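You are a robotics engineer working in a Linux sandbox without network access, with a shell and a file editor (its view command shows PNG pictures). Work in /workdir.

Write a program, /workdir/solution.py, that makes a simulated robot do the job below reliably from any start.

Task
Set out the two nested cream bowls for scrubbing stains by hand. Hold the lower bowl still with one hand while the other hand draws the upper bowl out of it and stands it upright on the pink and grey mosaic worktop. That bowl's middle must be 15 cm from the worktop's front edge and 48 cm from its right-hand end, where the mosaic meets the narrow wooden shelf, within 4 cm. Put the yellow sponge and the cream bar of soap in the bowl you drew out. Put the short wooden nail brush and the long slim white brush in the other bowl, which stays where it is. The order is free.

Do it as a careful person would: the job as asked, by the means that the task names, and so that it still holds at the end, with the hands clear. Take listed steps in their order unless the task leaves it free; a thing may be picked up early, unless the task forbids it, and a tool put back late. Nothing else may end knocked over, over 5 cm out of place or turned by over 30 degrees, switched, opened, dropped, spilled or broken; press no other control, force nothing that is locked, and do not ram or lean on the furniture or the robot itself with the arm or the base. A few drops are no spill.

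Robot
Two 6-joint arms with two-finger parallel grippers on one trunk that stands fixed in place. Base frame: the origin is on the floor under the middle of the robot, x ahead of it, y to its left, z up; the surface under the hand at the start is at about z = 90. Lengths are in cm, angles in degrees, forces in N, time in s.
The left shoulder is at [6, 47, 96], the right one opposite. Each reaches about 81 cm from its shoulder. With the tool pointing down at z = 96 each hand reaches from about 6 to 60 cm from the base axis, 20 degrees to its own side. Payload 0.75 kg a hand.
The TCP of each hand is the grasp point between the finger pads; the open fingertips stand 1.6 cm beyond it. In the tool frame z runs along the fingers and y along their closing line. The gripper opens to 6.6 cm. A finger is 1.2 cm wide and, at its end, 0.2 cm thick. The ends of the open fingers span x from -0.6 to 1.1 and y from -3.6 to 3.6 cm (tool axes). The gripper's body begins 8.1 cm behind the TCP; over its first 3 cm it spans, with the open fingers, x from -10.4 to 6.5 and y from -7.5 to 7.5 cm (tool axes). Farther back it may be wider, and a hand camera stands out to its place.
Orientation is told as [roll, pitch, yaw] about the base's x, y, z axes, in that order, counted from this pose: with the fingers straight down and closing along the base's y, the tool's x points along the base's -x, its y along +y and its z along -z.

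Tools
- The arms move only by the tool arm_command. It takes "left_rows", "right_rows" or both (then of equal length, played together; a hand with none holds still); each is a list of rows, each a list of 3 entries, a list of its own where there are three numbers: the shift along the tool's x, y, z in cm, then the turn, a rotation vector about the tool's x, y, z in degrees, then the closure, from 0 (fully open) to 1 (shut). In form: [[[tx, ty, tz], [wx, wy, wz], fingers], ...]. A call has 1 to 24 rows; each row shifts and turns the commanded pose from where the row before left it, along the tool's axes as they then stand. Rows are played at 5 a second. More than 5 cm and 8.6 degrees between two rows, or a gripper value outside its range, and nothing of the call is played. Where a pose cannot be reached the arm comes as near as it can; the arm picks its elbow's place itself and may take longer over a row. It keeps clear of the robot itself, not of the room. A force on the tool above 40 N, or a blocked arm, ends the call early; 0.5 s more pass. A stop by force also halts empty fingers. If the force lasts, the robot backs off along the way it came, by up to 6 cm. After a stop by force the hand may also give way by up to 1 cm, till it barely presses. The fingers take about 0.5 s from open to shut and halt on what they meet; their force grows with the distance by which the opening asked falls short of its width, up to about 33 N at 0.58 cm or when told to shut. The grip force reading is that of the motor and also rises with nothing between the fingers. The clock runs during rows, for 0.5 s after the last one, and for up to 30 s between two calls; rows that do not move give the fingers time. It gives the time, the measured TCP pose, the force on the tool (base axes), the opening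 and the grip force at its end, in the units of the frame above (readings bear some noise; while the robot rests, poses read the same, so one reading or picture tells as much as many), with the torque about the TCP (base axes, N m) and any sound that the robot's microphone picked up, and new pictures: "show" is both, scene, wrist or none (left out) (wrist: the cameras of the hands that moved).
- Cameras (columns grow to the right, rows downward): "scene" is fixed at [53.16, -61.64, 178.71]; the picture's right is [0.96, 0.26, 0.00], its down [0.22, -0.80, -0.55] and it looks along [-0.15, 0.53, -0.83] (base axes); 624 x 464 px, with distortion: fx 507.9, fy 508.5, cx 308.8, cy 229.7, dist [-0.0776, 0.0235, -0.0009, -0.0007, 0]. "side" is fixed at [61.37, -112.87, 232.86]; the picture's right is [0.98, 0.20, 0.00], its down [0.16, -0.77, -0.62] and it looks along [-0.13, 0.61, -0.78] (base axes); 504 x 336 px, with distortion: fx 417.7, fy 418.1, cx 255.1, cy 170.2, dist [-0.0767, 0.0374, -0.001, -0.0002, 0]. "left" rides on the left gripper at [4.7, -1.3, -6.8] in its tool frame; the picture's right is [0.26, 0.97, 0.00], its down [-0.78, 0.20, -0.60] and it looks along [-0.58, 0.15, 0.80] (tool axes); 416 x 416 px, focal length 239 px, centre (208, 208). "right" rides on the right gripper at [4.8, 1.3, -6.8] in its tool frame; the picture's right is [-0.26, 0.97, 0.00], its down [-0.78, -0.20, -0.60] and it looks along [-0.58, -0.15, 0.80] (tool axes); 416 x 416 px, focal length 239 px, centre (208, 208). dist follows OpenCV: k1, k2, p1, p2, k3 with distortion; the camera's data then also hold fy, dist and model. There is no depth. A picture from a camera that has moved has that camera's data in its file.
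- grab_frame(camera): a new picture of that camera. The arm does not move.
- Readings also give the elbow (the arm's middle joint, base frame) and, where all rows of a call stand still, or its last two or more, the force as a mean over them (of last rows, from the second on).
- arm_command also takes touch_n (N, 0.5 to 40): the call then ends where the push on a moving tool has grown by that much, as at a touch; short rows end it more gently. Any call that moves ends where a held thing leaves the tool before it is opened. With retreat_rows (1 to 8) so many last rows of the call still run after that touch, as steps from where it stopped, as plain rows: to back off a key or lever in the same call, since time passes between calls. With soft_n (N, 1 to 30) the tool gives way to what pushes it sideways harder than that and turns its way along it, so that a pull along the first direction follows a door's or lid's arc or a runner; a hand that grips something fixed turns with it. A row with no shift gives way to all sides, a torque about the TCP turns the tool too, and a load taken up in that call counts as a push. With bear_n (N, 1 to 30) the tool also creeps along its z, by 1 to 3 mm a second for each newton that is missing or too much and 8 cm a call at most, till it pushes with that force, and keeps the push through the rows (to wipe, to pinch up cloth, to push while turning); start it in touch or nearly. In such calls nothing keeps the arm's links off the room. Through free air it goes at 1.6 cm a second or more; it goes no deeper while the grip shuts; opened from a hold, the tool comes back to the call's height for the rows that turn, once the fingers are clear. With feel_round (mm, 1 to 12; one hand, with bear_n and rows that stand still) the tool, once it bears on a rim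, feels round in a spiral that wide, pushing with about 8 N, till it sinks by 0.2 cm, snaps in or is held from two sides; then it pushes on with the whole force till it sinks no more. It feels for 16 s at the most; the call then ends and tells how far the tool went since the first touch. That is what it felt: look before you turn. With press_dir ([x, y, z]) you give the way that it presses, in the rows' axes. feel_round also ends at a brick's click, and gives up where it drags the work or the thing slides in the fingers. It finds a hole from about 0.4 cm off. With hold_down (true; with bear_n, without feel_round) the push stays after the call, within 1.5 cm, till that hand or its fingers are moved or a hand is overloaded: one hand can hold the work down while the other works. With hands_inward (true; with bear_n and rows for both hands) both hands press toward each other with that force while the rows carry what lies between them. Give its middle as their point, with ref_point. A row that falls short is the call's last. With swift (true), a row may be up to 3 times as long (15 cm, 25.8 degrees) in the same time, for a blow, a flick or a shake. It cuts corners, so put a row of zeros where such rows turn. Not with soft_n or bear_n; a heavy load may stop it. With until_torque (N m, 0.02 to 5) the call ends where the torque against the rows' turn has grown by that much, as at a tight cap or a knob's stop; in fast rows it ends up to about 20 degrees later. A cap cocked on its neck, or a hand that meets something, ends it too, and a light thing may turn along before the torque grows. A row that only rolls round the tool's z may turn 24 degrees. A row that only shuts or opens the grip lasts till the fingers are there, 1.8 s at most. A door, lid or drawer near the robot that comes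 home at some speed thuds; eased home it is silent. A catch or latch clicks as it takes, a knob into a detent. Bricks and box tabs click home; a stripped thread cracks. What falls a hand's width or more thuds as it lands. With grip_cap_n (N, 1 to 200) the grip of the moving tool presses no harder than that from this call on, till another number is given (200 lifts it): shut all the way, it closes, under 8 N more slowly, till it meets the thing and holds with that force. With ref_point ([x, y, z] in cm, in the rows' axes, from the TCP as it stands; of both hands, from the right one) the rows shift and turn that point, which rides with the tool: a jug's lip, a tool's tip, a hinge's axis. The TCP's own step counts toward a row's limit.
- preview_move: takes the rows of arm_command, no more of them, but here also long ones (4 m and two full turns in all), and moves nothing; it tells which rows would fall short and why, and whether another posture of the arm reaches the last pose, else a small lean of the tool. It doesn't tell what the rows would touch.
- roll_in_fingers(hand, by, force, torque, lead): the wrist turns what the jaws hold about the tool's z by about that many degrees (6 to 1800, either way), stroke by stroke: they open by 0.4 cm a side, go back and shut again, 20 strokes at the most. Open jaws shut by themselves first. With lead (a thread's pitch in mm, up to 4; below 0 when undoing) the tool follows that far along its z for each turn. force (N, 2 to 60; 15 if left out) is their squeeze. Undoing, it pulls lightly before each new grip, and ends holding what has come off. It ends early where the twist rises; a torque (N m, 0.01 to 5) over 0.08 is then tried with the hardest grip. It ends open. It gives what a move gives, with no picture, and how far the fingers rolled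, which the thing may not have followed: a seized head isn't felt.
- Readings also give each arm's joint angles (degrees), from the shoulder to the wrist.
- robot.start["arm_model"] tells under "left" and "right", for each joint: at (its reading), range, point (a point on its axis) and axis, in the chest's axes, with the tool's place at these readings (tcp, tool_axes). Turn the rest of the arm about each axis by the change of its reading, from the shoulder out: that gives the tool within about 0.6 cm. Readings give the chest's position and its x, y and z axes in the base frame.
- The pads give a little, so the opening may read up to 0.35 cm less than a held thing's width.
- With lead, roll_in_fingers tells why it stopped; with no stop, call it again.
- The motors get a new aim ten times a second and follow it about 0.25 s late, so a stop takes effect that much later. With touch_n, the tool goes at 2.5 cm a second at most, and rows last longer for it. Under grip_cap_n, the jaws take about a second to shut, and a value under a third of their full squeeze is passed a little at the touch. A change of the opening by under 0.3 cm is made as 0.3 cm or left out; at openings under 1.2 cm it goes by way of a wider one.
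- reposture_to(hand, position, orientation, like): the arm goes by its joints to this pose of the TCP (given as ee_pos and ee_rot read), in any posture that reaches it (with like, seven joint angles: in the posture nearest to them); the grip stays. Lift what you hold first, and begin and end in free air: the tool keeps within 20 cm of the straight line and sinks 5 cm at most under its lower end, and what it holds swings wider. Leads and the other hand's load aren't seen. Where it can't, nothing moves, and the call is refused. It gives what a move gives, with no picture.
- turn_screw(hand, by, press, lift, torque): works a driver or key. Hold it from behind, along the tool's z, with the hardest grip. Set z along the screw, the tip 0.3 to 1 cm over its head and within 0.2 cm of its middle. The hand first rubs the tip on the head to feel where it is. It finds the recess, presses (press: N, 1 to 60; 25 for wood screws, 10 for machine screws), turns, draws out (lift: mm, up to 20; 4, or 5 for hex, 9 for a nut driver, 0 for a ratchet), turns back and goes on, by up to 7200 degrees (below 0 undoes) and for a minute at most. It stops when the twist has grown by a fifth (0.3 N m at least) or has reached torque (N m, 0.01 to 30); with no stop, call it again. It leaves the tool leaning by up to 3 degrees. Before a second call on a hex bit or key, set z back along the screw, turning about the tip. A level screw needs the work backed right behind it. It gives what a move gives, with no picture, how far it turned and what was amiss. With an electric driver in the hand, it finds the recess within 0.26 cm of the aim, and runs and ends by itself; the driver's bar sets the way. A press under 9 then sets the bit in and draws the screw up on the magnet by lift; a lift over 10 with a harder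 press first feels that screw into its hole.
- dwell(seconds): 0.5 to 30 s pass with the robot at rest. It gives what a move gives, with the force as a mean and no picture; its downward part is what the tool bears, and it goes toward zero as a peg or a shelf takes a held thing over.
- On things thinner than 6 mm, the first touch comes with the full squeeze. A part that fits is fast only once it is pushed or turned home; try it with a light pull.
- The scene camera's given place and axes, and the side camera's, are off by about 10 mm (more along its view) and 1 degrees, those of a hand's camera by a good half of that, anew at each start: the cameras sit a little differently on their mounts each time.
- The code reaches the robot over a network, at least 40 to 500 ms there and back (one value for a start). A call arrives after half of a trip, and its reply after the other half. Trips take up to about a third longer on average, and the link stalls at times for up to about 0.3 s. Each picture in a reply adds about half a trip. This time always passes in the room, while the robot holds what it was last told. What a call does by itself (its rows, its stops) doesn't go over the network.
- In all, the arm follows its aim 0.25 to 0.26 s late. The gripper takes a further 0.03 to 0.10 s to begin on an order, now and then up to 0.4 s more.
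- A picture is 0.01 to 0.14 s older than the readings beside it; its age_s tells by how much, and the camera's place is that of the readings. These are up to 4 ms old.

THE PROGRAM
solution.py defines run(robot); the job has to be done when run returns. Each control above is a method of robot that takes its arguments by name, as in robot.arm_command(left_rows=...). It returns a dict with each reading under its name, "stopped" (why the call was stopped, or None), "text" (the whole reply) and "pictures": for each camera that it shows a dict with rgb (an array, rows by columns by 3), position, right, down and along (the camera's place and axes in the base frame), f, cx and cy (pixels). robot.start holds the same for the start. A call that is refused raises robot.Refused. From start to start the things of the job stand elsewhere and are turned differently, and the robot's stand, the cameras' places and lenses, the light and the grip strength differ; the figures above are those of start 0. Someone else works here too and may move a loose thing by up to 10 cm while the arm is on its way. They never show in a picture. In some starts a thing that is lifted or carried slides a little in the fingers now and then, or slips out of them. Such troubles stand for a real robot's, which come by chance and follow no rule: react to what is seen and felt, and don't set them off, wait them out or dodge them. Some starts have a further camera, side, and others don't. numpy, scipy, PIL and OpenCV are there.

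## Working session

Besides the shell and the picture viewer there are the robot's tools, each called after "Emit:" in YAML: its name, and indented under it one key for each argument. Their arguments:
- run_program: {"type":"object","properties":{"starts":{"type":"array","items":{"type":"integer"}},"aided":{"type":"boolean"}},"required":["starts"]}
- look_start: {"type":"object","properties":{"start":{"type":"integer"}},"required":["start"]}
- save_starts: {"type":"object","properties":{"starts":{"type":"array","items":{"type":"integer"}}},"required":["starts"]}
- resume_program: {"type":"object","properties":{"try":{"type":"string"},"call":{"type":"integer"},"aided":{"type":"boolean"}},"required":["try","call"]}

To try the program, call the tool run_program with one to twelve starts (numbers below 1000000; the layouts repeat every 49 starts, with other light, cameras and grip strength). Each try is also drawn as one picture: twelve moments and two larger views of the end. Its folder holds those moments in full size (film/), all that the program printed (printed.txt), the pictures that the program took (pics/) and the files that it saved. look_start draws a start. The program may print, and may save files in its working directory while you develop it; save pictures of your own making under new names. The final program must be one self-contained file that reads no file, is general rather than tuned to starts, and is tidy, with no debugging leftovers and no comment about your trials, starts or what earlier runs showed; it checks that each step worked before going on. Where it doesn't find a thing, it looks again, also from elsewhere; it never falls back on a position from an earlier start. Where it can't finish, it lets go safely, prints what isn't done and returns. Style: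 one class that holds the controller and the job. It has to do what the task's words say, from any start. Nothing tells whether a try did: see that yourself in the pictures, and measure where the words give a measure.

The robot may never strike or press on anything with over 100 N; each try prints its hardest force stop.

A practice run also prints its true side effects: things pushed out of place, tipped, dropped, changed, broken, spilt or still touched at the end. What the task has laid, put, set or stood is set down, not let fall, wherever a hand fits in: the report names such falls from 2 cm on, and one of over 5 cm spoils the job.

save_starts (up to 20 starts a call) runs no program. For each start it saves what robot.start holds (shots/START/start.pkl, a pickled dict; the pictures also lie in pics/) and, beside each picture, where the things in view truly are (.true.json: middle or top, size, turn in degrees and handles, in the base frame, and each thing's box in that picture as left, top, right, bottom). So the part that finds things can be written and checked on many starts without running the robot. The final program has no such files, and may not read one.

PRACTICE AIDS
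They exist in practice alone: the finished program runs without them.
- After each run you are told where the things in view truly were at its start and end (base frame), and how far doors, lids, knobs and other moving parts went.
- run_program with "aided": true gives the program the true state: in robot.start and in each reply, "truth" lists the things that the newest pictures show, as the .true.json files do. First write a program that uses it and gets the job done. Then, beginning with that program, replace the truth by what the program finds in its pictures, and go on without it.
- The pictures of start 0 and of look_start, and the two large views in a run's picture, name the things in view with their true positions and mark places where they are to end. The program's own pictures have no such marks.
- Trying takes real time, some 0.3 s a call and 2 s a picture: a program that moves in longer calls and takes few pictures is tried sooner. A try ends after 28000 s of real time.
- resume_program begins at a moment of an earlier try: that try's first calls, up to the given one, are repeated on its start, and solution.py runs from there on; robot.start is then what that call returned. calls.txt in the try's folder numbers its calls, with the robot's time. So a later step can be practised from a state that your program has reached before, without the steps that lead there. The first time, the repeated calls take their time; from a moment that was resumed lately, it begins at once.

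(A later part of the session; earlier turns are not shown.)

```bash
cd /workdir && cat src/c1_colour.py src/e_plan.py
```

```text
# ---------------------------------------------------------------- the things' shapes

def rounded_block(length, width, low, high, corner, chamfer):
    """The corner points of a block along x."""
    angles = np.radians((np.arange(4)[:, None] * 90 + [0, 30, 60, 90]).ravel())
    middles = np.repeat([[1, 1], [-1, 1], [-1, -1], [1, -1]], 4, 0) * [length / 2 - corner, width / 2 - corner]
    ring = np.column_stack([np.cos(angles), np.sin(angles)])
    return np.vstack([np.column_stack([middles + ring * (corner - inset), np.full(16, z)]) for z, inset in
                      ((low, chamfer), (low + chamfer, 0), (high - chamfer, 0), (high, chamfer))])


def circle(radius, z, count=48):
    angles = np.linspace(0, 2 * np.pi, count, endpoint=False)
    return np.column_stack([radius * np.cos(angles), radius * np.sin(angles), np.full(count, z)])


RIM_RADIUS, RIM_HEIGHT, WALL, NEST = 7.45, 6.8, 0.35, 2.5
# A bowl's outside as radius and height.
PROFILE = np.array([[3.3, 0], [3.66, 0.5], [4.16, 1], [4.84, 1.5], [5.37, 2], [5.87, 2.5], [6.24, 3], [6.54, 3.5],
                    [6.79, 4], [6.98, 4.5], [7.16, 5], [7.3, 5.5], [7.4, 6.1], [RIM_RADIUS, RIM_HEIGHT - 0.05]])
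BOWL = np.vstack([circle(*ring) for ring in PROFILE])
# The middle line of the white brush's handle; its head lies toward x.
HANDLE = np.array([[-7.8, -0.1, 0.6], [-5.3, -0.2, 1.0], [-3, -0.33, 1.65], [-1, -0.36, 1.76], [1, -0.29, 1.65],
                   [4, -0.05, 1.4]])
HANDLE_RINGS = HANDLE[:, None] + circle(1, 0, 12)[:, [2, 0, 1]] * [0, 0.62, 0.52]
# The sponge is thicker toward x.
WEDGE = rounded_block(9.2, 5.95, 0, 2.8, 0.3, 0.2)
WEDGE[:, 2] *= 1 + 0.074 * WEDGE[:, 0]

BOWLS = ('lower bowl', 'upper bowl')
ROUND = (*BOWLS, 'stack')
LOPSIDED = ('sponge', 'white brush')
# The turns about its length with which a thing may lie after a fall.
ROLLS = {'sponge': (0, 90), 'nail brush': (0, 180, 90), 'white brush': (0, 90, -90, 180)}
# The mix of yellowness, redness and brightness by which each thing stands out in a bowl, and by how much at least.
SIGNS = {'sponge': ((1, 0, 0), 0.4), 'soap': ((0, 0, 1), 0.6), 'nail brush': ((0, 2, 0), 0.13),
         'white brush': ((-2, 0, 0), 0.18)}
# Each thing as it lies on the worktop: the convex parts that show its colour.
SHAPES = {
    'lower bowl': [BOWL],
    'upper bowl': [BOWL],
    'stack': [BOWL, BOWL + UP * NEST],
    'sponge': [WEDGE],
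    'soap': [rounded_block(7.4, 4.6, 0, 2.0, 0.9, 0.45)],
    'nail brush': [rounded_block(9.5, 3.6, 1.4, 3.4, 1.0, 0.35)],
    'white brush': [rounded_block(3.8, 1.3, 0.1, 2.0, 0.1, 0.05) + [5.9, 0, 0]]
                   + [HANDLE_RINGS[k:k + 2].reshape(-1, 3) for k in range(len(HANDLE) - 1)],
}


def parts_at(kind, place, axes):
    return [part @ axes.T + place for part in SHAPES[kind]]


def silhouette(view, parts, grow=0):
    mask = np.zeros(view['rgb'].shape[:2], np.uint8)
    for part in parts:
        part = part[(part - view['p']) @ view['R'][:, 2] > 0.5]
        if len(part) > 2:
            cv2.fillConvexPoly(mask, cv2.convexHull((8 * project(view, part)).astype(np.int32)), 1, shift=3)
    return cv2.dilate(mask, np.ones((2 * grow + 1, 2 * grow + 1), np.uint8)) > 0


def outline(view, parts):
    """Points on the silhouette of convex parts: their places, their outward directions in the picture, their parts."""
    hulls, points, normals, owners = [], [], [], []
    for owner, part in enumerate(parts):
        part = part[(part - view['p']) @ view['R'][:, 2] > 0.5]
        pixels = project(view, part).astype(np.float32)
        order = cv2.convexHull(pixels, returnPoints=False)[:, 0] if len(part) > 2 else []
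        hulls.append(pixels[order])
        for a, b in zip(order, np.roll(order, -1)):
            length = min(np.linalg.norm(pixels[b] - pixels[a]) / 3, np.linalg.norm(part[b] - part[a]) / 0.25)
            count = int(length + 0.7)
            for share in (np.arange(count) + 0.5) / max(count, 1):
                points.append(part[a] + share * (part[b] - part[a]))
                normals.append(unit((pixels[b] - pixels[a])[::-1] * [1, -1]))
                owners.append(owner)
    points, normals, owners = np.reshape(points, (-1, 3)), np.reshape(normals, (-1, 2)), np.array(owners, int)
    pixels = project(view, points)
    keep = in_picture(view, pixels, 4)
    for other, hull in enumerate(hulls):
        for k in np.flatnonzero(keep & (owners != other) & (len(hull) > 2)):
            keep[k] = cv2.pointPolygonTest(hull, (pixels[k] + normals[k]).tolist(), False) < 0
    return points[keep], normals[keep], owners[keep]


# ---------------------------------------------------------------- finding the things

def chroma(log):
    """Yellowness, redness and brightness of logarithmic colours."""
    red, green, blue = np.moveaxis(log, -1, 0)
    return np.stack([(red + green) / 2 - blue, red - green, green], -1)


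def add_colours(view):
    """Give a registered view its colours relative to the grey tiles nearby, and what lies under each pixel."""
    height, width = view['hidden'].shape
    ground = on_plane(view, rays(view, np.mgrid[:height, :width].reshape(2, -1).T[:, ::-1])).reshape(height, width, 3)
    colour = chroma(blur(view['log'], 0.7))
    row, column = tile_counts(ground)
    inset = 0.5 - np.maximum(abs(row % 1 - 0.5), abs(column % 1 - 0.5))
    mosaic = on_mosaic(ground, -0.2) & (np.linalg.norm(ground - view['p'], axis=-1) < 4.5 * view['p'][2])
    chosen = np.flatnonzero(mosaic & ~view['hidden'] & (inset > 0.22))
    chosen = chosen[np.linspace(0, len(chosen) - 1, 900).astype(int)]
    points, tiles = ground.reshape(-1, 3)[chosen], colour.reshape(-1, 3)[chosen]
    pink = on_pink(points)
    plain = tiles[:, 2] > np.percentile(tiles[:, 2], 85) - 1.3
    plain &= tiles[:, 0] < np.percentile(tiles[plain, 0], 15) + 0.13
    to_pink = np.array([0.04, 0.19, -0.45])
    if min((plain & pink).sum(), (plain & ~pink).sum()) > 30:
        to_pink = np.median(tiles[plain & pink], 0) - np.median(tiles[plain & ~pink], 0)
    grey = tiles - pink[:, None] * to_pink
    usual = np.median(grey[plain], 0)
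    trust = plain / (1 + np.sum(((grey - usual) / [0.07, 0.07, 0.5]) ** 2, 1)) ** 2
    coarse = np.clip(ground[6::12, 6::12, None, :2], 0, [DEPTH, FRONT_WIDTH])
    weight = trust * np.exp(-np.sum((coarse - points[:, :2]) ** 2, -1) / 80)
    field = (weight @ grey + usual) / (weight.sum(-1, keepdims=True) + 1)
    colour = colour - cv2.resize(field.astype(np.float32), (width, height))
    view.update(colour=colour, mosaic=mosaic, grout=inset < 0.13, pink=on_pink(ground, 0.13), to_pink=to_pink,
                hidden=view['hidden'] | (cv2.dilate((colour[..., 2] < -1.05).astype(np.uint8), np.ones((3, 3))) > 0))
    return view


def hide_furniture(view):
    """Mark where something pale that is bigger than the bowls stands between a fixed camera and the worktop."""
    gain = view['f'][0] / np.linalg.norm(view['p'] - [DEPTH / 2, FRONT_WIDTH / 2, 0])
    pale = cv2.morphologyEx(np.uint8(view['colour'][..., 2] > 0), cv2.MORPH_CLOSE, np.ones((int(1.3 * gain) | 1,) * 2))
    core = distance_transform_edt(pale) > 11 * gain
    furniture = core.any() & (distance_transform_edt(~core) < 11 * gain + 2)
    return {**view, 'hidden': view['hidden'] | furniture}


def ramp(value, low, high):
    return np.clip((value - low) / (high - low), 0, 1)


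def creaminess(view, kind):
    """How yellowish each pixel is. Cream things turn white where they are overexposed."""
    cream = view['colour'] @ [1, -0.3, 0]
    if kind in ROUND or kind == 'soap':
        cream += 0.3 * ramp(blur(view['rgb'][..., 1], 0.7), 140, 250) * ramp(view['colour'][..., 2], 0, 0.45)
    return cream


def likeness(view, kind):
    """How much each pixel has the thing's colour, from 0 to 1."""
    _, red, bright = np.moveaxis(view['colour'], -1, 0)
    cream = creaminess(view, kind)
    if kind == 'sponge':
        return ramp(cream, 0.45, 0.75)
    if kind == 'nail brush':
        return ramp(cream, 0.1, 0.36) * ramp(red, 0.09, 0.15) * ramp(cream, 0.75, 0.6)
    if kind == 'white brush':
        pale = bright - 1.5 * red + 2 * np.clip(cream, -0.05, 0.05)
        over_pink = ramp(pale / (1.5 * view['to_pink'][1] - view['to_pink'][2]), -0.65, -0.25)
        return np.where(view['pink'], over_pink, 0.15 + 0.85 * ramp(pale, -0.05, 0.45)) * ramp(cream, 0.2, 0.13)
    return ramp(cream, 0.03, 0.17) * ramp(cream, 0.45, 0.35) * ramp(red, 0.19, 0.13)


def evidence(view, kind, covered):
    """For each pixel: 1 speaks for the thing, -1 against it."""
    votes = 2 * likeness(view, kind).astype(np.float32) - 1
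    if kind == 'nail brush':
        bristles = int(1.5 * view['f'][0] / view['p'][2]) * 2 + 1
        votes = cv2.morphologyEx(votes, cv2.MORPH_CLOSE, cv2.getStructuringElement(cv2.MORPH_ELLIPSE, (bristles,) * 2))
    if kind == 'white brush':
        votes = np.where(view['mosaic'], np.where(view['grout'], 0.5 * votes, votes), -0.3)
    votes = np.where(view['mosaic'], votes, np.minimum(votes, 0))
    if kind in BOWLS:
        covered = covered | (likeness(view, 'sponge') + likeness(view, 'nail brush') > 0.5)
    return np.where(view['hidden'] | covered, 0, votes).astype(np.float32)


def probes(kind):
    """Points inside a thing, and points around it."""
    if kind == 'white brush':
        x = np.linspace(-7.3, 7.3, 19)
        line = np.column_stack([x, np.interp(x, *HANDLE.T[:2]), np.interp(x, *HANDLE.T[::2]).round(0).clip(0.8, 1.6)])
        return line, np.vstack([line[::2] + [0, 1.7, 0], line[::2] - [0, 1.7, 0], line[[0, -1]] * [1.25, 1, 1]])
    if kind in ROUND:
        brim = RIM_HEIGHT + NEST * (kind == 'stack') - 0.3
        inside = np.vstack([circle(6.8, brim, 16), circle(3.5, brim, 8), circle(5.8, 3, 8), circle(3.2, 0.8, 6)])
        return inside, circle(9.2, brim, 16)
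    low, high = SHAPES[kind][0].min(0), SHAPES[kind][0].max(0)
    box = np.stack(np.meshgrid(np.linspace(-1, 1, 5), [-1, 0, 1], [0]), -1).reshape(-1, 3)
    rim = box[abs(box).max(1) == 1]
    return box * (high - 0.6) + UP * (low + high) / 2, rim * (high + 1.5) + UP * (low + high) / 2


def search(views, kind, covers, near=None, sunk=0.0):
    """The best place and yaw for a thing on the worktop, with a score of 1 for a clear view of it. covers holds the
    parts of other things, near limits the search to a place's surroundings, and sunk looks for the colour lower."""
    scale, pad = 2.5, 25
    low, high = np.array([0.0, 0.0]), np.array([REACHED_DEPTH, FRONT_WIDTH + 1])
    if near is not None:
        low, high = near[:2] - 11, near[:2] + 11
    grid = ground_grid(*np.transpose([low - pad / scale, high + pad / scale]), scale)
    inside, around = (points - sunk * UP for points in probes(kind))
    layers, seen = ({z: np.zeros(grid.shape[:2], np.float32) for z in inside[:, 2]} for _ in range(2))
    for view in views:
        votes = evidence(view, kind, silhouette(view, covers, 2))
        for z in layers:
            points = grid + UP * z
            pixels = project(view, points)
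            visible = in_picture(view, pixels) & ((points - view['p']) @ view['R'][:, 2] > 1)
            layers[z] += blur(sample(votes, pixels) * visible, 0.5)
            seen[z] += sample(abs(votes), pixels) * visible > 0
    rows, columns = np.array(grid.shape[:2]) - 2 * pad

    def mean_at(maps, points, axes):
        shifts = (points @ axes.T * scale).round().astype(int) + pad
        return sum(maps[z][i:i + rows, j:j + columns] for (i, j, _), z in zip(shifts, points[:, 2])) / len(points)

    best = (-1.0, None, 0.0)
    for yaw in [0] if kind in ROUND else range(0, 360, 4) if kind == 'white brush' else range(0, 180, 6):
        axes = turn(UP * yaw)
        within, without = mean_at(layers, inside, axes), mean_at(layers, around, axes)
        score = (within + np.minimum(within, -without)) / 2 / np.sqrt(np.maximum(mean_at(seen, inside, axes), 1))
        i, j = np.unravel_index(score.argmax(), score.shape)
        if score[i, j] > best[0]:
            best = float(score[i, j]), grid[i + pad, j + pad], yaw
    return best


def edges(view, kind, parts, covered, reach):
    """Where the picture shows the parts' outline, at most reach cm from where it is expected.
    Returns the outline's points, directions and parts, the pixels seen, and how many points were in view."""
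    points, normals, owners = outline(view, parts)
    pixels = project(view, points)
    gain = view['f'][0] / np.median((np.vstack(parts) - view['p']) @ view['R'][:, 2]).clip(5)
    half = int(2 * max(reach * gain, 1.5)) + 3
    strip = pixels[:, None] + np.arange(-half, half + 1)[:, None] * 0.5 * normals[:, None]
    blocked = view['hidden'] | covered
    if kind == 'white brush':
        profile = np.stack([sample(view['colour'][..., k], strip) for k in range(3)], -1) @ [2, -1.5, 1]
        step, least = abs(profile[:, :-6] - profile[:, 6:]), 0.07
        grout = sample((view['grout'] & view['mosaic']).astype(np.float32), strip) > 0.5
        step *= np.where(grout[:, 6:] | grout[:, 3:-3], 0.25, 1)
    else:
        profile = sample(creaminess(view, kind), strip)
        step, least = profile[:, :-6] - profile[:, 6:], {'sponge': 0.25, 'nail brush': 0.12}.get(kind, 0.05)
    clear = sample(blocked.astype(np.float32), strip).max(1, initial=0) == 0
    offset, strength = peak_offset(step)
    good = clear & (strength > least) & (abs(offset) < half - 3.5)
    return points[good], normals[good], owners[good], (pixels + normals * offset[:, None] * 0.5)[good], clear.sum()


def fit_outline(views, kind, pose_of, start, leeway, covers=(), reaches=(0.9, 0.5, 0.25)):
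    """Refine the numbers from which pose_of makes the (place, axes) of each part. leeway tells how far each may be
    off. Returns them, the share of the outline in view that agrees, and how many of its points do."""
    numbers, leeway = np.array(start, float), np.array(leeway, float)
    covered = [silhouette(view, covers, 2) for view in views]
    for reach in reaches:
        poses = pose_of(numbers)
        parts = [part @ axes.T + place for part, (place, axes) in zip(SHAPES[kind], poses)]
        found = [edges(view, kind, parts, mask, reach) for view, mask in zip(views, covered)]
        own = []
        for points, _, owners, _, _ in found:
            places, axes = (np.array(column)[owners] for column in zip(*poses))
            own.append(np.einsum('nij,ni->nj', axes, points - places))

        def misfit(trial):
            places, axes = (np.array(column) for column in zip(*pose_of(trial)))
            gaps = []
            for view, local, (_, normals, owners, seen, _) in zip(views, own, found):
                points = np.einsum('nij,nj->ni', axes[owners], local) + places[owners]
                gain = view['f'][0] / np.linalg.norm(points - view['p'], axis=1)
                gaps.append(np.sum((project(view, points) - seen) * normals, 1) / np.hypot(0.6, 0.07 * gain))
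            gaps, scale = np.concatenate(gaps), max(1, 3 * reach)
            return np.r_[np.sign(gaps) * scale * np.sqrt(np.log1p((gaps / scale) ** 2)), (trial - start) / leeway]

        fit = least_squares(misfit, numbers, x_scale=leeway, max_nfev=15)
        numbers = fit.x
    agreeing = np.sum(abs(fit.fun[:-len(numbers)]) < 1.1)
    return numbers, agreeing / max(sum(f[-1] for f in found), 12), agreeing


def fit_lying(views, kind, place, yaw, covers=(), slides=(0,), either_way=True):
    """Refine the place and yaw of a thing that lies on the worktop, on whichever side. slides are the shifts along
    its length to start from. Returns place and yaw, and the share of the outline that agrees."""
    def fit(roll, flip, slide):
        rolled, points = turn([roll, 0, 0]), np.vstack(SHAPES[kind])
        middle = (points[:, 2].min() + points[:, 2].max()) / 2
        shift = [0, middle * rolled[2, 1], -(points @ rolled[2]).min() if roll else 0]

        def pose_of(numbers):
            level = turn(UP * numbers[2])
            return [(np.r_[numbers[:2], 0] + level @ shift, level @ rolled)] * len(SHAPES[kind])

        start = [*(place + slide * heading(yaw))[:2], yaw + flip]
        return fit_outline(views, kind, pose_of, start, [1, 1, 10], covers)

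    fits, flips = [], (0, 180) if either_way and kind in LOPSIDED else (0,)
    for roll in ROLLS.get(kind, (0,)):
        fits += [fit(roll, flip, slide) for flip in flips for slide in slides]
        numbers, share, _ = max(fits, key=lambda result: result[2] * result[1] ** 0.7)
        if share > (0.62 if kind == 'white brush' else 0.8):
            break
    return np.r_[numbers[:2], 0], numbers[2], share


def shows_in_bowl(view, kind, pose, bowl):
    """Whether a thing, at about this pose, stands out against the inside of the bowl at that place."""
    mix, least = SIGNS[kind]
    signal = view['colour'] @ np.float32(mix)
    opening = silhouette(view, [circle(RIM_RADIUS - 0.6, RIM_HEIGHT) + bowl])
    for shift in box_points(*[np.arange(-1.5, 1.6, 0.5)] * 2, [0]):
        parts = parts_at(kind, pose[0] + shift, pose[1])
        own = silhouette(view, parts) & opening
        around = silhouette(view, parts, 8) & opening & ~own
        if min(own.sum(), around.sum()) > 150 and np.median(signal[own]) - np.median(signal[around]) > least:
            return True
    return False

    # ------------------------------------------------------------ planning

    def room(self, points, without=()):
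        """The least distance of the points from the things."""
        return min([distance(name, pose, points).min() for name, pose in self.things.items() if name not in without],
                   default=9.0)

    def safe_height(self):
        """At this height hands and loads pass over everything."""
        tops = [placed(SKINS[name], self.things[name])[:, 2].max() for name in self.holder]
        return max([RIM_HEIGHT + NEST * self.nested, *tops]) + 2

    def outlook(self, hand, place, axes):
        """The share of the hand camera's free view that the mosaic fills."""
        view = {'p': place + axes @ self.mount[hand]['p'], 'R': axes @ self.mount[hand]['R']}
        ground = on_plane(view, SIGHT_LINES)
        free = on_mosaic(ground)
        for name in BOWLS:
            middle = self.things[name][0] + 5 * UP
            free &= np.linalg.norm(on_plane(view, SIGHT_LINES, middle[2]) - middle, axis=1) > RIM_RADIUS
        return free.mean()

    def effort(self, hand, place, axes):
        """What a pose costs for the strain on the arm."""
        strain = self.strain(hand, place, axes)
        return strain ** 2 + 20 * max(0, strain - 0.75) ** 2

    def doubt(self, place, axes):
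        """What a pose costs for being like those that have failed."""
        return 3 * sum(np.exp(-np.sum((place - failed) ** 2) / 16 - 4 * np.sum((axes - failed_axes) ** 2))
                       for failed, failed_axes in self.failures)

    def crowding(self, pose, width, without):
        """What it costs that a gripper comes near things or the worktop."""
        points = placed(gripper_points(width), pose)
        room = min(self.room(points, without), points[:, 2].min() + 0.7)
        return 4 * max(0, 0.9 - room) ** 2 + 30 * max(0, 0.25 - room)

    def way_out(self, hand, pose, width, name, held_at):
        """The cheapest straight way between a hand's pose and the safe height, with or without the thing that
        lies at held_at: its cost and its upper end."""
        place, axes = pose
        load = placed(SKINS[name], held_at)
        lowest = min(load[:, 2].min() - GRIPS[name].swing, placed(gripper_points(width), pose)[:, 2].min())
        rise = self.safe_height() - lowest
        ways = []
        for share in (0, 0.3, 0.6, 1):
            shift = rise * (UP + share * (axes[:, 2] / axes[2, 2] - UP))
            swept = load + np.arange(1.5 / rise, 1, 0.08)[:, None, None] * shift
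            cost = self.effort(hand, place + shift, axes) / 2 + 12 * max(0, 0.7 - self.room(swept, [name])) ** 2
            cost += sum(self.crowding((place + part * shift, axes), width, [name]) for part in (0.2, 0.45)) / 2
            ways.append((cost, (place + shift, axes)))
        return min(ways, key=lambda way: way[0])

    def grasps(self, hand, name):
        """Good ways to take a thing by its long sides, with both fingertips below its top."""
        size, (height, tip_height, openings, offsets, *_) = SIZES[name], GRIPS[name]
        found = []
        for flip, along, across, offset in product((0, 180), range(-60, 61, 10), (0, -8, 8, -16, 16, -24, 24), offsets):
            middle = np.array([offset, np.interp(offset, *HANDLE.T[:2]) * (name == 'white brush'), height])
            lean = np.array([along, across, 0.0])
            axes = attitude(lean, flip)
            lowest = tip_height + 0.5 * abs(axes[2, 0]) + size[1] / 2 * abs(axes[2, 1])
            bite = (height - lowest) / -axes[2, 2]
            pose = composed(self.things[name], (middle + bite * axes[:, 2], axes))
            cost = (along / 60) ** 2 + (across / 16) ** 2 + ((offset - offsets[0]) / 3) ** 2 + self.effort(hand, *pose)
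            if cost < 8 and tip_height + size[1] * abs(axes[2, 1]) < size[2] - 0.3:
                square = attitude(lean * [1, 0, 0], flip)
                found.append(Grasp(cost + 8 * max(0, 0.5 - self.outlook(hand, pose[0] + 4 * UP, pose[1])),
                                   pose, openings[0], (middle + bite * square[:, 2], square), None))
        for grasp in sorted(found, key=lambda grasp: grasp.cost)[:150]:
            extra, opening = min((self.crowding(grasp.pose, opening, [name]) + (openings[0] - opening) / 3, opening)
                                 for opening in openings)
            if grasp.cost + extra < 10:
                way_cost, above = self.way_out(hand, grasp.pose, opening, name, self.things[name])
                cost = grasp.cost + extra + way_cost + self.doubt(*grasp.pose)
                yield grasp._replace(cost=cost, opening=opening, above=above)

    def resting_height(self, name, points):
        """How far a thing's points have to rise to rest on the others or on the worktop."""
        floor = np.max([top(other, pose, points) for other, pose in self.things.items() if other != name], 0)
        return (floor - points[..., 2]).max(-1)

    def spots_in(self, bowl, name):
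        """Poses in which a thing rests in a bowl, each with a cost that grows with its height and with its
        distance from the middle."""
        pitches, sides, centring, weight = LAYINGS[name]
        spots = []
        for yaw, pitch, side in product(range(0, 360, 15), pitches, sides):
            axes = turn(UP * yaw) @ turn([0, pitch, 0])
            middle = axes[:, 2] * SIZES[name][2] / 2
            shifts = box_points(np.arange(-3, 3.1, 0.25), [side], [0]) @ turn(UP * yaw).T
            places = shifts + (self.things[bowl][0] - middle) * [1, 1, 0]
            heights = self.resting_height(name, places[:, None] + SKINS[name] @ axes.T)
            costs = heights + middle[2] + centring * np.linalg.norm(shifts, axis=1)
            spots.append((costs.min(), (places[costs.argmin()] + UP * heights[costs.argmin()], axes)))
        least = min(cost for cost, _ in spots)
        return [(weight * ((cost - least) ** 2 + cost - least), pose) for cost, pose in spots if cost < least + 1.6]

    def spots_aside(self, name):
        """Free places on the worktop near where a thing was."""
        start, axes = self.things[name]
        spots = []
        for shift, yaw in product(box_points(*[np.arange(-15, 16, 3.0)] * 2, [0]), (0, -40, 40)):
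            pose = start * [1, 1, 0] + shift, turn(UP * yaw) @ axes
            points = placed(SKINS[name], pose)
            if (on_mosaic(points, -1).all() and self.room(points, [name]) > 2
                    and np.linalg.norm(points[:, :2] - GOAL[:2], axis=1).min() > RIM_RADIUS + 3):
                spots.append((np.linalg.norm(shift) / 10, pose))
        return spots

    def release(self, hand, name, grip, spots):
        """The best of the spots for a thing in which the hand has the pose grip."""
        width = GRIPS[name].release
        found = []
        for cost, spot in spots:
            pose = composed(spot, grip)
            found.append(Release(cost + self.effort(hand, *pose), pose, width, spot, None))
        found = sorted(found, key=lambda option: option.cost)[:40]
        found = sorted((option._replace(cost=option.cost + self.crowding(option.pose, width, [name])
                                        + 4 * max(0, 0.4 - self.outlook(hand, option.pose[0] + 8 * UP, option.pose[1])))
                        for option in found), key=lambda option: option.cost)[:6]
        ways = [self.way_out(hand, option.pose, width, name, option.spot) for option in found]
        found = [option._replace(cost=option.cost + cost, above=above) for option, (cost, above) in zip(found, ways)]
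        return min(found, key=lambda option: option.cost)

    def choose_grasp(self, hand, name, spots):
        """The grasp with which a thing is best taken and laid on one of the spots."""
        grasps, tried = [], set()
        for grasp in sorted(self.grasps(hand, name), key=lambda grasp: grasp.cost):
            key = tuple(np.r_[grasp.grip[0][0], grasp.grip[1].ravel()].round(1))
            if key not in tried and len(tried) < 16:
                tried.add(key)
                grasps.append(grasp._replace(cost=grasp.cost + self.release(hand, name, grasp.grip, spots).cost))
        return min(grasps, key=lambda grasp: grasp.cost, default=None)
```

```bash
cd /workdir && cp solution.py clean_039.py && cp -r src src_039 && sh mk.sh x_dev.py && cat summ3.py | head -40
```

```text
"""summ3.py RUN...: short summary of dev logs"""
import sys,re,glob
for r in sys.argv[1:]:
  for d in sorted(glob.glob(f'runs/{r}*'),key=lambda d:int(d.split('start')[1])):
    try: T=open(d+'/dev.txt').read()
    except Exception: print(d,'no log'); continue
    L=T.split('\n'); bad=[' '.join(l.split()[:1]+l.split()[2:6]) for l in L if re.match(r'\d+ \d+s',l) and ' False' in l and 'shut_on' not in l]
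    fin={}
    for l in L:
        m=re.match(r' +(lower|upper|sponge|soap|nail brush|white brush) true \[(.*?)\] t(\d+)',l)
        if m: fin[m.group(1)]=([float(x) for x in m.group(2).split()],int(m.group(3)))
    import numpy as np
    def rel(n,b):
        if n not in fin or b not in fin: return n[:5]+' ?'
        d=np.array(fin[n][0])-fin[b][0]; return '%s r%.1f z%.1f t%d'%(n[:5],np.hypot(*d[:2]),fin[n][0][2],fin[n][1])
    print(d[5:],'reviews',T.count(' review'),'goal %.1f'%np.hypot(*(np.array(fin['upper'][0][:2])-[15,48])) if 'upper' in fin else '',*[rel(*a) for a in(('soap','upper'),('sponge','upper'),('nail brush','lower'),('white brush','lower'))],L[-2],'TRACEBACK' if 'Traceback' in T else '',sep=' | ')
    if bad: print('    ',bad[:12])
```

Emit:
run_program:
  starts: [43,41,45]
  aided: true

```text
start 43: the program ran to its end; ended at 432 s after 272 calls; force stops 0; side effects: none; picture: runs/040_start43/film.png
truly, at the start (base frame, cm): cereal bowl middle [41.9, -11.0, 93.4], turned -90.0 degrees; cereal bowl middle [41.9, -11.0, 95.9], turned -108.0 degrees; mosaic worktop top [54.0, -6.0, 90.0], turned -90.0 degrees; nail brush middle [57.9, -21.0, 91.7], turned 179.0 degrees; stain brush middle [32.6, -30.6, 91.3], turned -24.0 degrees; sponge middle [56.0, 6.5, 91.4]; soap bar middle [40.4, 23.2, 91.0], turned -9.0 degrees
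truly, at the end (base frame, cm): cereal bowl middle [42.0, -10.5, 93.4], turned -91.0 degrees; cereal bowl middle [42.6, 7.6, 93.4], turned -109.0 degrees; mosaic worktop top [54.0, -6.0, 90.0], turned -90.0 degrees; nail brush middle [42.1, -11.2, 93.6], turned 166.0 degrees; stain brush middle [43.5, -9.0, 97.0], turned -89.0 degrees; sponge middle [42.7, 7.4, 95.2]; soap bar middle [42.7, 7.5, 92.8], turned 29.0 degrees
truly, parts that move: tap lever turns from 0 (shut) to 90 (open) degrees: 0 at the start, 0 to 0 on the way, 0 at the end; tap spout turns from 0 (shut) to 40 (open) degrees: 0 at the start, 0 to 0 on the way, 0 at the end

start 41: the program ran to its end; ended at 444 s after 250 calls; force stops 0; side effects: none; picture: runs/040_start41/film.png
truly, at the start (base frame, cm): cereal bowl middle [38.1, -1.0, 93.4], turned -90.0 degrees; cereal bowl middle [38.1, -1.0, 95.9], turned -108.0 degrees; mosaic worktop top [49.0, 4.0, 90.0], turned -90.0 degrees; nail brush middle [54.0, -16.7, 91.7], turned 129.0 degrees; stain brush middle [25.6, -19.6, 91.3], turned -17.0 degrees; sponge middle [51.0, 16.5, 91.4]; soap bar middle [45.7, 33.0, 91.0], turned -63.0 degrees; soap box lid middle [65.5, -41.2, 90.4], turned -90.0 degrees
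truly, at the end (base frame, cm): cereal bowl middle [37.9, -0.6, 93.4], turned -91.0 degrees; cereal bowl middle [36.5, 18.9, 93.4], turned -107.0 degrees; mosaic worktop top [49.0, 4.0, 90.0], turned -90.0 degrees; nail brush middle [37.8, -1.3, 93.5], turned -80.0 degrees; stain brush middle [39.1, 2.5, 96.2], turned -163.0 degrees; sponge middle [36.5, 19.6, 95.2]; soap bar middle [36.6, 18.8, 92.8], turned -150.0 degrees
truly, parts that move: tap spout turns from 0 (shut) to 40 (open) degrees: 0 at the start, 0 to 0 on the way, 0 at the end; tap lever turns from 0 (shut) to 90 (open) degrees: 0 at the start, 0 to 0 on the way, 0 at the end

start 45: the program ran to its end; ended at 383 s after 226 calls; force stops 0; side effects: none; picture: runs/040_start45/film.png
truly, at the start (base frame, cm): cereal bowl middle [43.3, -6.0, 93.4], turned -90.0 degrees; cereal bowl middle [43.3, -6.0, 95.9], turned -108.0 degrees; mosaic worktop top [54.0, -1.0, 90.0], turned -90.0 degrees; nail brush middle [56.3, -20.8, 91.7], turned 13.0 degrees; stain brush middle [44.6, -31.6, 91.3], turned -73.0 degrees; sponge middle [56.0, 11.5, 91.4]; soap bar middle [44.9, 28.1, 91.0], turned -78.0 degrees
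truly, at the end (base frame, cm): cereal bowl middle [43.2, -5.7, 93.4], turned -91.0 degrees; cereal bowl middle [42.4, 12.5, 93.4], turned -106.0 degrees; mosaic worktop top [54.0, -1.0, 90.0], turned -90.0 degrees; nail brush middle [43.3, -6.1, 93.6], turned 45.0 degrees; stain brush middle [44.9, -3.2, 96.1], turned 105.0 degrees; sponge middle [41.8, 12.2, 95.3]; soap bar middle [42.4, 12.5, 92.8], turned -76.0 degrees
truly, parts that move: tap lever turns from 0 (shut) to 90 (open) degrees: 0 at the start, 0 to 0 on the way, 0 at the end; tap spout turns from 0 (shut) to 40 (open) degrees: 0 at the start, 0 to 0 on the way, 0 at the end
```

```bash
cd /workdir && python summ3.py 040; for s in 43 41; do echo == $s; grep -n "" runs/040_start$s/dev.txt | awk '/inspect/{f=1} f' | grep -v "^[0-9]*: *\(lower\|upper\|sponge\|soap\|nail\) " | grep -v " [sf] \(lower\|upper\|spong\|soap\|nail\)" | cut -d: -f2- | cut -c1-170; done
```

```text
040_start41 | reviews | 7 | goal 1.7 | soap r0.1 z2.8 t1 | spong r0.7 z5.2 t0 | nail  r0.7 z3.5 t12 | white r3.3 z6.2 t20 | 0 stops | 
     ['124 look left False', '126 look left False', '127 look left False', '129 look left False', '130 look left False', '132 look left False', '133 look left False', '135 look left False', '160 watch nail brush False', '160 take right nail brush']
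040_start43 | reviews | 8 | goal 0.6 | soap r0.1 z2.8 t1 | spong r0.2 z5.2 t0 | nail  r0.7 z3.6 t12 | white r2.1 z7.0 t16 | 2 stops | 
     ['86 take left soap False', '178 take right nail brush']
040_start45 | reviews | 6 | goal 0.8 | soap r0.0 z2.8 t0 | spong r0.7 z5.3 t0 | nail  r0.4 z3.6 t5 | white r3.0 z6.1 t19 | 0 stops | 
     ['118 look left False']
== 43
228 356s inspect right white brush  r [ 4.93  4.09 19.67] lag [-0.    0.13 -0.46] w 6.60 
      white brush true [4.6 9.4 1.3] t0 err [-3.42  0.29  0.  ] -7
      f white n1 0.71
230 368s watch white brush True 
      white brush true [4.6 9.4 1.3] t0 err [-3.69  0.3   0.  ] -7
      f white n1 0.61
233 373s watch white brush True 
      white brush true [4.6 9.4 1.3] t0 err [-4.74  0.47  0.  ] -10
239 384s shut_on right white brush True r [1.32 3.36 0.39] lag [0.17 0.17 0.56] w 1.22 
      white brush true [5.3 9.1 1.3] t1 err [-4.89  0.39  0.  ] 0
239 384s feels_right right white brush True r [1.32 3.36 0.39] lag [0.17 0.17 0.56] w 1.22 
      white brush true [5.3 9.1 1.3] t1 err [-4.89  0.39  0.  ] 0
240 388s take right white brush True r [ 1.46  3.38 15.11] lag [ 0.14  0.09 -1.08] w 1.22 
      white brush true [ 5.7  8.7 15.8] t2 err [-4.65  0.7   0.04] 2
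242 392s watch_bowl lower bowl True l [ 8.21 57.65 20.23] lag [ 0.17 -0.31 -0.74] w 6.60 r [ 7.99 30.05 19.55] lag [-0.14 -0.17  0.16] w 1.22 
254 408s let_go right  r [ 9.11 30.99  5.56] lag [0.07 0.09 0.58] w 2.02
256 414s shut_on right white brush False r [ 8.84 31.07 19.91] lag [-0.13  0.05  0.4 ] w 0.00 
      white brush true [15.5 31.   7. ] t16 err [-4.13  0.45 -1.28] -1
257 416s let_go right  r [ 8.86 31.14 19.9 ] lag [-0.1   0.12  0.38] w 6.60
257 416s lay right white brush lower bowl  r [ 8.86 31.14 19.9 ] lag [-0.1   0.12  0.38] w 6.60 
      white brush true [15.5 31.   7. ] t16 err [-4.13  0.45 -1.28] -1 
258 416s note_arrival white brush lower bowl  
      white brush true [15.5 31.   7. ] t16 err [-4.25  0.43 -0.52] -1 
      s white 0.08
270 427s review  
      white brush true [15.5 31.   7. ] t16 err [-4.1   0.4  -0.52] -1 
STOP 85 stopped in row 5 (left hand): the held thing left the tool; the commanded pose is now the measured one []
STOP 177 stopped in row 6 (right hand): the held thing left the tool; the commanded pose is now the measured one []
2 stops
== 41
210 366s inspect right white brush  r [ 4.91  4.   19.74] lag [-0.13  0.15 -0.37] w 6.60 
      white brush true [ 2.6 10.4  1.3] t0 err [-0.04  0.22  0.  ] -1
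      f white n1 0.81
212 375s watch white brush True 
      white brush true [ 2.6 10.4  1.3] t0 err [-0.09  0.23  0.  ] -2
      f white n1 0.73
215 380s watch white brush True 
      white brush true [ 2.6 10.4  1.3] t0 err [-0.13  0.26  0.  ] -1
220 390s shut_on right white brush True r [2.25 8.45 0.5 ] lag [ 0.24 -0.09 -0.15] w 1.19 
      white brush true [ 2.5 10.4  1.3] t0 err [-0.1   0.16  0.  ] -0
220 390s feels_right right white brush True r [2.25 8.45 0.5 ] lag [ 0.24 -0.09 -0.15] w 1.19 
      white brush true [ 2.5 10.4  1.3] t0 err [-0.1   0.16  0.  ] -0
221 393s take right white brush True r [ 2.26  8.42 14.75] lag [ 0.06 -0.05 -0.41] w 1.16 
      white brush true [ 2.6 10.2 15.6] t0 err [ 0.03  0.25 -0.22] 1
224 401s watch_bowl lower bowl True l [ 8.17 58.03 20.72] lag [ 0.13  0.03 -0.26] w 6.60 r [16.   30.81 18.22] lag [-0.16 -0.13 -0.48] w 1.16 
238 421s let_go right  r [15.52 34.18  5.98] lag [ 0.23 -0.16  0.2 ] w 2.04
240 427s shut_on right white brush False r [16.1  30.89 18.53] lag [-0.05  0.12 -0.3 ] w 0.00 
      white brush true [16.1 32.5  6.2] t20 err [ 0.21  0.21 -0.29] -2
241 430s let_go right  r [16.12 30.88 18.52] lag [-0.03  0.11 -0.31] w 6.60
241 430s lay right white brush lower bowl  r [16.12 30.88 18.52] lag [-0.03  0.11 -0.31] w 6.60 
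      white brush true [16.1 32.5  6.2] t20 err [ 0.21  0.21 -0.29] -2 
242 430s note_arrival white brush lower bowl  
      white brush true [16.1 32.5  6.2] t20 err [ 0.09 -0.06  0.28] -2 
      s white 0.00
248 438s review  
      white brush true [16.1 32.5  6.2] t20 err [-0.15  0.08  0.28] -2 
0 stops
```

```bash
cd /workdir && for f in replay.py rp.py rp2.py mkwb.py mkwbs.py evwb.py wb9.py wb8.py; do echo "#### $f"; cat $f; done; ls -la data | head -30; ls data | wc -l; df -h . | tail -1
```

```text
#### replay.py
import pickle,sys,io,contextlib,os,numpy as np
class Fake:
    class Refused(Exception): pass
    def __init__(s,L): s.L=L; s.i=0; s.start=L[0][2]
    def __getattr__(s,n):
        def f(**k):
            s.i+=1; assert s.L[s.i][0]==n,(s.i,n,s.L[s.i][0]); return s.L[s.i][2]
        return f
def views(run):
    """Every registration of a run: the guess, the result and the truth."""
    L=pickle.load(open(f'runs/{run}/log.pkl','rb')); G={}; exec(open(f'runs/{run}/solution.py').read(),G)
    F=Fake(L); out=[]; old=G['register']
    w=[t for t in L[0][2]['truth'] if t['name']=='mosaic worktop'][0]['top']; o=np.array([w[0]-26,w[1]-34,90])
    slim=lambda v:None if v is None else {k:(v[k].astype(np.uint8) if k=='rgb' else v[k]) for k in v if k!='log'}
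    def register(view,hidden,spread):
        v=old(view,hidden,spread)
        out.append(dict(guess=slim({**view,'hidden':hidden}),view=slim(v),spread=spread,truth=L[F.i][2].get('truth',[]),o=o,n=F.i,hand=L[F.i][1].get('camera','fixed'),run=run))
        return v
    G['register']=register; d=os.getcwd(); os.chdir('/tmp')
    try:
        with contextlib.redirect_stdout(io.StringIO()): G['run'](F)
    except Exception as e: print(run,repr(e))
    os.chdir(d); return out
if __name__=='__main__':
    for r in sys.argv[1:]:
        V=views(r); print(r,[(v['n'],v['hand'][0],v['view'] and v['view'].get('agreeing')) for v in V]); pickle.dump(V,open(f'data/{r}.pkl','wb'))
#### rp.py
"""rp.py RUN a-b a-b ...: replay, printing the hand's state at these calls"""
import pickle,sys,io,contextlib,os,numpy as np
from replay import Fake
run=sys.argv[1]; R=[tuple(map(int,a.split('-'))) for a in sys.argv[2:]]
L=pickle.load(open(f'runs/{run}/log.pkl','rb')); G={}; exec(open(f'runs/{run}/solution.py').read(),G)
F=Fake(L); J=G['Job']; old=J.play; out=[]
def play(s,hand,*a,**k):
    r=old(s,hand,*a,**k)
    if any(a<=F.i<=b for a,b in R):
        n=s.load[hand]; T=G['truth'](s); p,A=s.pose(hand)
        out.append('%d %s p %s z %s lag %s rot %s F %s w %.2f %s'%(F.i,hand[0],p,A[:,2],s.lag(hand),G['turn_vector'](s.read(hand)[1]@s.aim[hand][1].T).round(1),np.array(s.reply[hand+'_wrist_force']),s.width(hand),G['mid'](s,n) if n else ''))
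    if F.i>max(b for a,b in R): raise SystemExit
    return r
J.play=play; os.chdir('/tmp')
try:
    with contextlib.redirect_stdout(io.StringIO()): G['run'](F)
except SystemExit: pass
print('\n'.join(' '.join(l.split()) for l in out))
#### rp2.py
"""rp2.py RUN a-b: right inner tip relative to the true lower bowl"""
import pickle,sys,io,contextlib,os,numpy as np
from replay import Fake
run=sys.argv[1]; R=[tuple(map(int,a.split('-'))) for a in sys.argv[2:]]
L=pickle.load(open(f'runs/{run}/log.pkl','rb')); G={}; exec(open(f'runs/{run}/solution.py').read(),G)
F=Fake(L); J=G['Job']; old=J.play; out=[]; H={}
oh=J.hold_lower_bowl
def hl(s,hold): H['h']=hold; return oh(s,hold)
J.hold_lower_bowl=hl
def play(s,hand,*a,**k):
    r=old(s,hand,*a,**k)
    if any(a<=F.i<=b for a,b in R):
        T=G['truth'](s); o=H['h'][0]; rad,z=s.inner_tip(H['h']); lo,up=T['lower bowl'],T['upper bowl']
        err=(s.things['lower bowl'][0]-lo[0])@o
        out.append('%d %s r %.2f true %.2f z %.2f lag out %.2f z %.2f w %.2f | lower %s t%.0f upper rel out %.2f z %.2f t%.0f F %s'%(F.i,hand[0],rad,rad+err,z,s.lag('right')@o,s.lag('right')[2],s.width('right'),lo[0],lo[2],(up[0]-lo[0])@o,up[0][2],up[2],np.array(s.reply['right_wrist_force'])))
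    if F.i>max(b for a,b in R): raise SystemExit
    return r
J.play=play; os.chdir('/tmp')
try:
    with contextlib.redirect_stdout(io.StringIO()): G['run'](F)
except SystemExit: pass
print('\n'.join(' '.join(l.split()) for l in out))
#### mkwb.py
"""mkwb.py RUN...: views of the white brush at each watch, with those of the review before -> data/wb_RUN.pkl"""
import pickle,sys,io,contextlib,os,glob,numpy as np
from replay import Fake
from multiprocessing import Pool
def one(run):
    if os.path.exists(f'/workdir/data/wb_{run}.pkl'): return
    L=pickle.load(open(f'/workdir/runs/{run}/log.pkl','rb')); G={}; exec(open(f'/workdir/runs/{run}/solution.py').read(),G)
    F=Fake(L); J=G['Job']; out=[]; last=[None]
    slim=lambda v:{k:(v[k].astype(np.uint8) if k=='rgb' else v[k]) for k in('rgb','p','R','f','c','dist','hidden')}
    rec,wat=J.recognise,J.watch
    def recognise(s,name,views,*a,**k):
        if name=='white brush': last[0]=[slim(v) for v in views]
        return rec(s,name,views,*a,**k)
    def watch(s,name,views,*a,**k):
        if name=='white brush': out.append(dict(views=[slim(v) for v in views],before=last[0],things=dict(s.things),holder=dict(s.holder),T=dict(G['truth'](s)),n=F.i,run=run,first=k.get('either_way',a[0] if a else None)))
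        return wat(s,name,views,*a,**k)
    J.recognise,J.watch=recognise,watch; os.chdir('/tmp')
    try:
        with contextlib.redirect_stdout(io.StringIO()): G['run'](F)
    except Exception as e: print(run,repr(e))
    pickle.dump(out,open(f'/workdir/data/wb_{run}.pkl','wb')); print(run,len(out),F.i,len(L),flush=True)
if __name__=='__main__':
    Pool(2,maxtasksperchild=1).map(one,[os.path.basename(d) for r in sys.argv[1:] for d in sorted(glob.glob(f'runs/{r}*'))],1)
#### mkwbs.py
"""mkwbs.py RUN: keep the views of the white brush's first search and of its inspections"""
import pickle,sys,io,contextlib,os,numpy as np
from replay import Fake
run=sys.argv[1]
L=pickle.load(open(f'/workdir/runs/{run}/log.pkl','rb')); G={}; exec(open(f'/workdir/runs/{run}/solution.py').read(),G)
F=Fake(L); J=G['Job']; old=J.recognise; out=[]
def slim(v): return {k:(x.astype(np.uint8) if k=='rgb' else x.astype(np.float16) if k=='colour' else x) for k,x in v.items() if k!='log'}
def rec(s,name,views,near=None):
    keep=name=='white brush' and (not out or near is not None)
    if keep: d=dict(run=run,i=F.i,views=[slim(v) for v in views],near=near,covers=s.covers(name),T=G['truth'](s).get(name))
    r=old(s,name,views,near)
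    if keep:
        d['old']=s.things.get(name) if r else None; out.append(d)
        if near is not None: raise SystemExit
    return r
J.recognise=rec; os.chdir('/tmp')
try:
    with contextlib.redirect_stdout(io.StringIO()): G['run'](F)
except BaseException as e: pass
pickle.dump(out,open(f'/workdir/data/wbs/{run}.pkl','wb'))
#### evwb.py
"""evwb.py SRC part [off]: the white brush's search and fit on the kept views"""
import pickle,sys,glob,numpy as np
src=open(sys.argv[1]).read(); part=int(sys.argv[2]); fit='nofit' not in sys.argv
if len(sys.argv)>3 and sys.argv[3]!='nofit': src=src.replace('votes, votes), -0.3)','votes, votes), %s)'%sys.argv[3])
N={}; exec(src,N)
for f in sorted(glob.glob('data/wbs/*.pkl'))[part::2]:
    for d in pickle.load(open(f,'rb')):
        if d['T'] is None: continue
        V=[{**v,'rgb':v['rgb'].astype(np.float32),'colour':v['colour'].astype(np.float32)} for v in d['views']]
        c,y,t=d['T']; h=N['heading'](y)
        def err(p,yaw): return '%5.1f %5.1f %4.0f'%((p-c)[:2]@h[:2],np.cross(h,p-c)[2],(yaw-y+90)%360-90)
        s,p,yaw=N['search'](V,'white brush',d['covers'],d['near']); line='%-13s %3d %d s %.2f %s'%(d['run'],d['i'],d['near'] is not None,s,err(p,yaw))
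        if fit:
            p,yaw,sh=N['fit_lying'](V,'white brush',p,yaw,d['covers'],slides=np.arange(-4.5,5,1.5)); line+=' | f %.2f %s'%(sh,err(p,yaw))
        o=d['old']; print(line,'| old',err(o[0],N['turn_vector'](o[1])[2]) if o else None,flush=True)
#### wb9.py
"""wb9.py RUN call: replay to the inspect ending at this call; show evidence and fits"""
import pickle,sys,io,contextlib,os,numpy as np,cv2
from replay import Fake
np.set_printoptions(precision=2,suppress=True,linewidth=200)
run,call=sys.argv[1],int(sys.argv[2])
L=pickle.load(open(f'runs/{run}/log.pkl','rb')); G={}; exec(open(f'runs/{run}/solution.py').read(),G)
F=Fake(L); J=G['Job']; old=J.recognise; S={}
def rec(s,name,views,near=None):
    if name=='white brush' and F.i==call:
        S.update(views=views,near=near,covers=s.covers(name),T=G['truth'](s)[name]); raise SystemExit
    return old(s,name,views,near)
J.recognise=rec; os.chdir('/tmp')
try:
    with contextlib.redirect_stdout(io.StringIO()): G['run'](F)
except SystemExit: pass
os.chdir('/workdir'); pickle.dump(S,open('v/wb9.pkl','wb'))
views,covers=S['views'],S['covers']; print('true',S['T'])
sc,p,y=G['search'](views,'white brush',covers,S['near']); print(sc,p,y)
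for v in views: print(G['search']([v],'white brush',covers,S['near']))
ims=[]
for v in views:
    e=G['evidence'](v,'white brush',G['silhouette'](v,covers,2))
    a=np.hstack([v['rgb'][...,::-1].clip(0,255).astype(np.uint8),cv2.cvtColor((127+127*e).astype(np.uint8),cv2.COLOR_GRAY2BGR)])
    ims.append(a)
cv2.imwrite('v/a.png',np.vstack([ims[0],ims[2]]))
#### wb8.py
import glob,re,sys,numpy as np
rows=[]
for d in sorted(sum([glob.glob(f'runs/{r}_*') for r in sys.argv[1:]],[])):
    T=open(d+'/dev.txt').read()
    m=re.findall(r'lay right white brush.*\n +white brush true \[(.*?)\] t(\d+) err \[(.*?)\] (-?\d+) *\n +lower true \[(.*?)\]',T)
    t=re.findall(r'take right white brush True.*\n +white brush true \[(.*?)\] t(\d+) err \[(.*?)\] (-?\d+)',T)
    n=re.findall(r'nail brush true \[(.*?)\] t(\d+)',T)
    if m and t:
        p=np.array(m[-1][0].split(),float); b=np.array(m[-1][4].split(),float)
        rows.append((p[2],np.hypot(*(p-b)[:2]),int(m[-1][1]),float(t[-1][2].split()[0]),float(n[-1][0].split()[2]),d[5:]))
for r in sorted(rows): print('z %.1f r %.1f t%d along-err %.2f nail z %.1f %s'%r)
total 3363480
drwxr-xr-x  3 agent agent      4096 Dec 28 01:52 .
drwxr-xr-x 19 agent agent      4096 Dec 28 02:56 ..
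-rw-r--r--  1 agent agent 108074680 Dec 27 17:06 008_start0.pkl
-rw-r--r--  1 agent agent 103568009 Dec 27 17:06 010_start0.pkl
-rw-r--r--  1 agent agent  85549916 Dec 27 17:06 011_start0.pkl
-rw-r--r--  1 agent agent  27480712 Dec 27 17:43 012_start0.pkl
-rw-r--r--  1 agent agent  28174357 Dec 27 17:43 012_start4.pkl
-rw-r--r--  1 agent agent  18465222 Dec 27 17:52 013_start0.pkl
-rw-r--r--  1 agent agent  10146610 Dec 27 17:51 013_start1.pkl
-rw-r--r--  1 agent agent  12918903 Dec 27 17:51 013_start14.pkl
-rw-r--r--  1 agent agent  10146511 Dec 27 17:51 013_start4.pkl
-rw-r--r--  1 agent agent  83627143 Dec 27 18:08 014_start0.pkl
-rw-r--r--  1 agent agent  42039609 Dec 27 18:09 014_start4.pkl
-rw-r--r--  1 agent agent  64217352 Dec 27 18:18 015_start0.pkl
-rw-r--r--  1 agent agent  51741325 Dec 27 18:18 015_start4.pkl
-rw-r--r--  1 agent agent  51739881 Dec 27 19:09 017_start0.pkl
-rw-r--r--  1 agent agent  47580983 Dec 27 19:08 017_start4.pkl
-rw-r--r--  1 agent agent  73926156 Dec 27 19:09 018_start1.pkl
-rw-r--r--  1 agent agent  60061207 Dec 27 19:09 018_start2.pkl
-rw-r--r--  1 agent agent 134244559 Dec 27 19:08 018_start3.pkl
-rw-r--r--  1 agent agent  68378493 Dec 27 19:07 018_start5.pkl
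-rw-r--r--  1 agent agent  62832893 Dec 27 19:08 018_start6.pkl
-rw-r--r--  1 agent agent  55903113 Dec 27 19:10 018_start7.pkl
-rw-r--r--  1 agent agent  52435996 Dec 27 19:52 020_start12.pkl
-rw-r--r--  1 agent agent  48275519 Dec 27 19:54 020_start8.pkl
-rw-r--r--  1 agent agent  58857576 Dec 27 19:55 020_start9.pkl
-rw-r--r--  1 agent agent  52434509 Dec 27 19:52 021_start15.pkl
-rw-r--r--  1 agent agent  46889709 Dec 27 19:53 021_start18.pkl
-rw-r--r--  1 agent agent  65607558 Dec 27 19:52 021_start20.pkl
148
/dev/vda        252G   20G   62G  25% /
```

```bash
cd /workdir && python wb9.py 040_start43 228; ls data/wbs | wc -l; ls data/wbs | tr '\n' ' '; grep -h -A1 "inspect right white" runs/03[3-8]_*/dev.txt runs/040*/dev.txt | grep -o "err \[.*" | awk '{gsub(/[\[\]]/," "); print $2}' | sort -n | tr '\n' ' '
```

```text
true (array([4.6, 9.4, 1.3]), 66.0, 0)
0.6725597381591797 [0.61 2.48 0.  ] 56
(0.3232279419898987, array([4.61, 9.28, 0.  ]), 64)
(0.0, array([-6.59, -1.52, -0.  ]), 0)
(0.40184834599494934, array([4.61, 9.28, 0.  ]), 64)
(0.3808475732803345, array([4.21, 8.88, 0.  ]), 64)
(0.34273290634155273, array([ 4.61, 10.08,  0.  ]), 68)
68
025_start53.pkl 025_start57.pkl 025_start58.pkl 025_start59.pkl 025_start60.pkl 025_start61.pkl 025_start62.pkl 025_start64.pkl 025_start65.pkl 025_start67.pkl 025_start70.pkl 025_start72.pkl 026_start100.pkl 026_start112.pkl 026_start118.pkl 026_start120.pkl 026_start122.pkl 026_start124.pkl 026_start125.pkl 026_start126.pkl 026_start129.pkl 026_start134.pkl 026_start136.pkl 026_start98.pkl 028_start102.pkl 028_start109.pkl 028_start111.pkl 028_start133.pkl 028_start54.pkl 028_start63.pkl 028_start68.pkl 028_start74.pkl 028_start81.pkl 029_start71.pkl 029_start84.pkl 030_start66.pkl 030_start76.pkl 032_start148.pkl 032_start149.pkl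 032_start150.pkl 032_start153.pkl 032_start154.pkl 032_start155.pkl 032_start156.pkl 032_start157.pkl 032_start159.pkl 032_start162.pkl 032_start163.pkl 032_start165.pkl 033_start168.pkl 033_start170.pkl 033_start171.pkl 033_start175.pkl 033_start177.pkl 033_start180.pkl 033_start181.pkl 033_start184.pkl 034_start127.pkl 036_start197.pkl 036_start200.pkl 036_start203.pkl 036_start206.pkl 036_start209.pkl 036_start212.pkl 036_start215.pkl 036_start218.pkl 036_start221.pkl 036_start224.pkl -9.02 -7.14 -5.89 -5.88 -5.85 -5.03 -4.98 -3.58 -3.42 -3.13 -3.08 -1.12 -0.24 -0.17 -0.17 -0.16 -0.13 -0.08 -0.07 -0.07 -0.06 -0.06 -0.05 -0.05 -0.04 -0.04 -0.04 -0.03 -0.03 -0.03 -0.03 -0.02 -0.02 -0.02 -0.01 -0.01 0.01 0.01 0.02 0.02 0.02 0.03 0.03 0.04 0.04 0.04 0.04 0.04 0.05 0.05 0.05 0.06 0.06 0.06 0.06 0.07 0.07 0.07 0.07 0.08 0.09 0.09 0.09 0.1 0.1 0.11 0.12 0.13 0.14 0.14 0.15 0.15 0.15 0.16 0.19 0.26 0.29 0.35 0.37 0.4 0.41 0.78 0.78 0.9 1.13 1.32 1.77 5.4 
```

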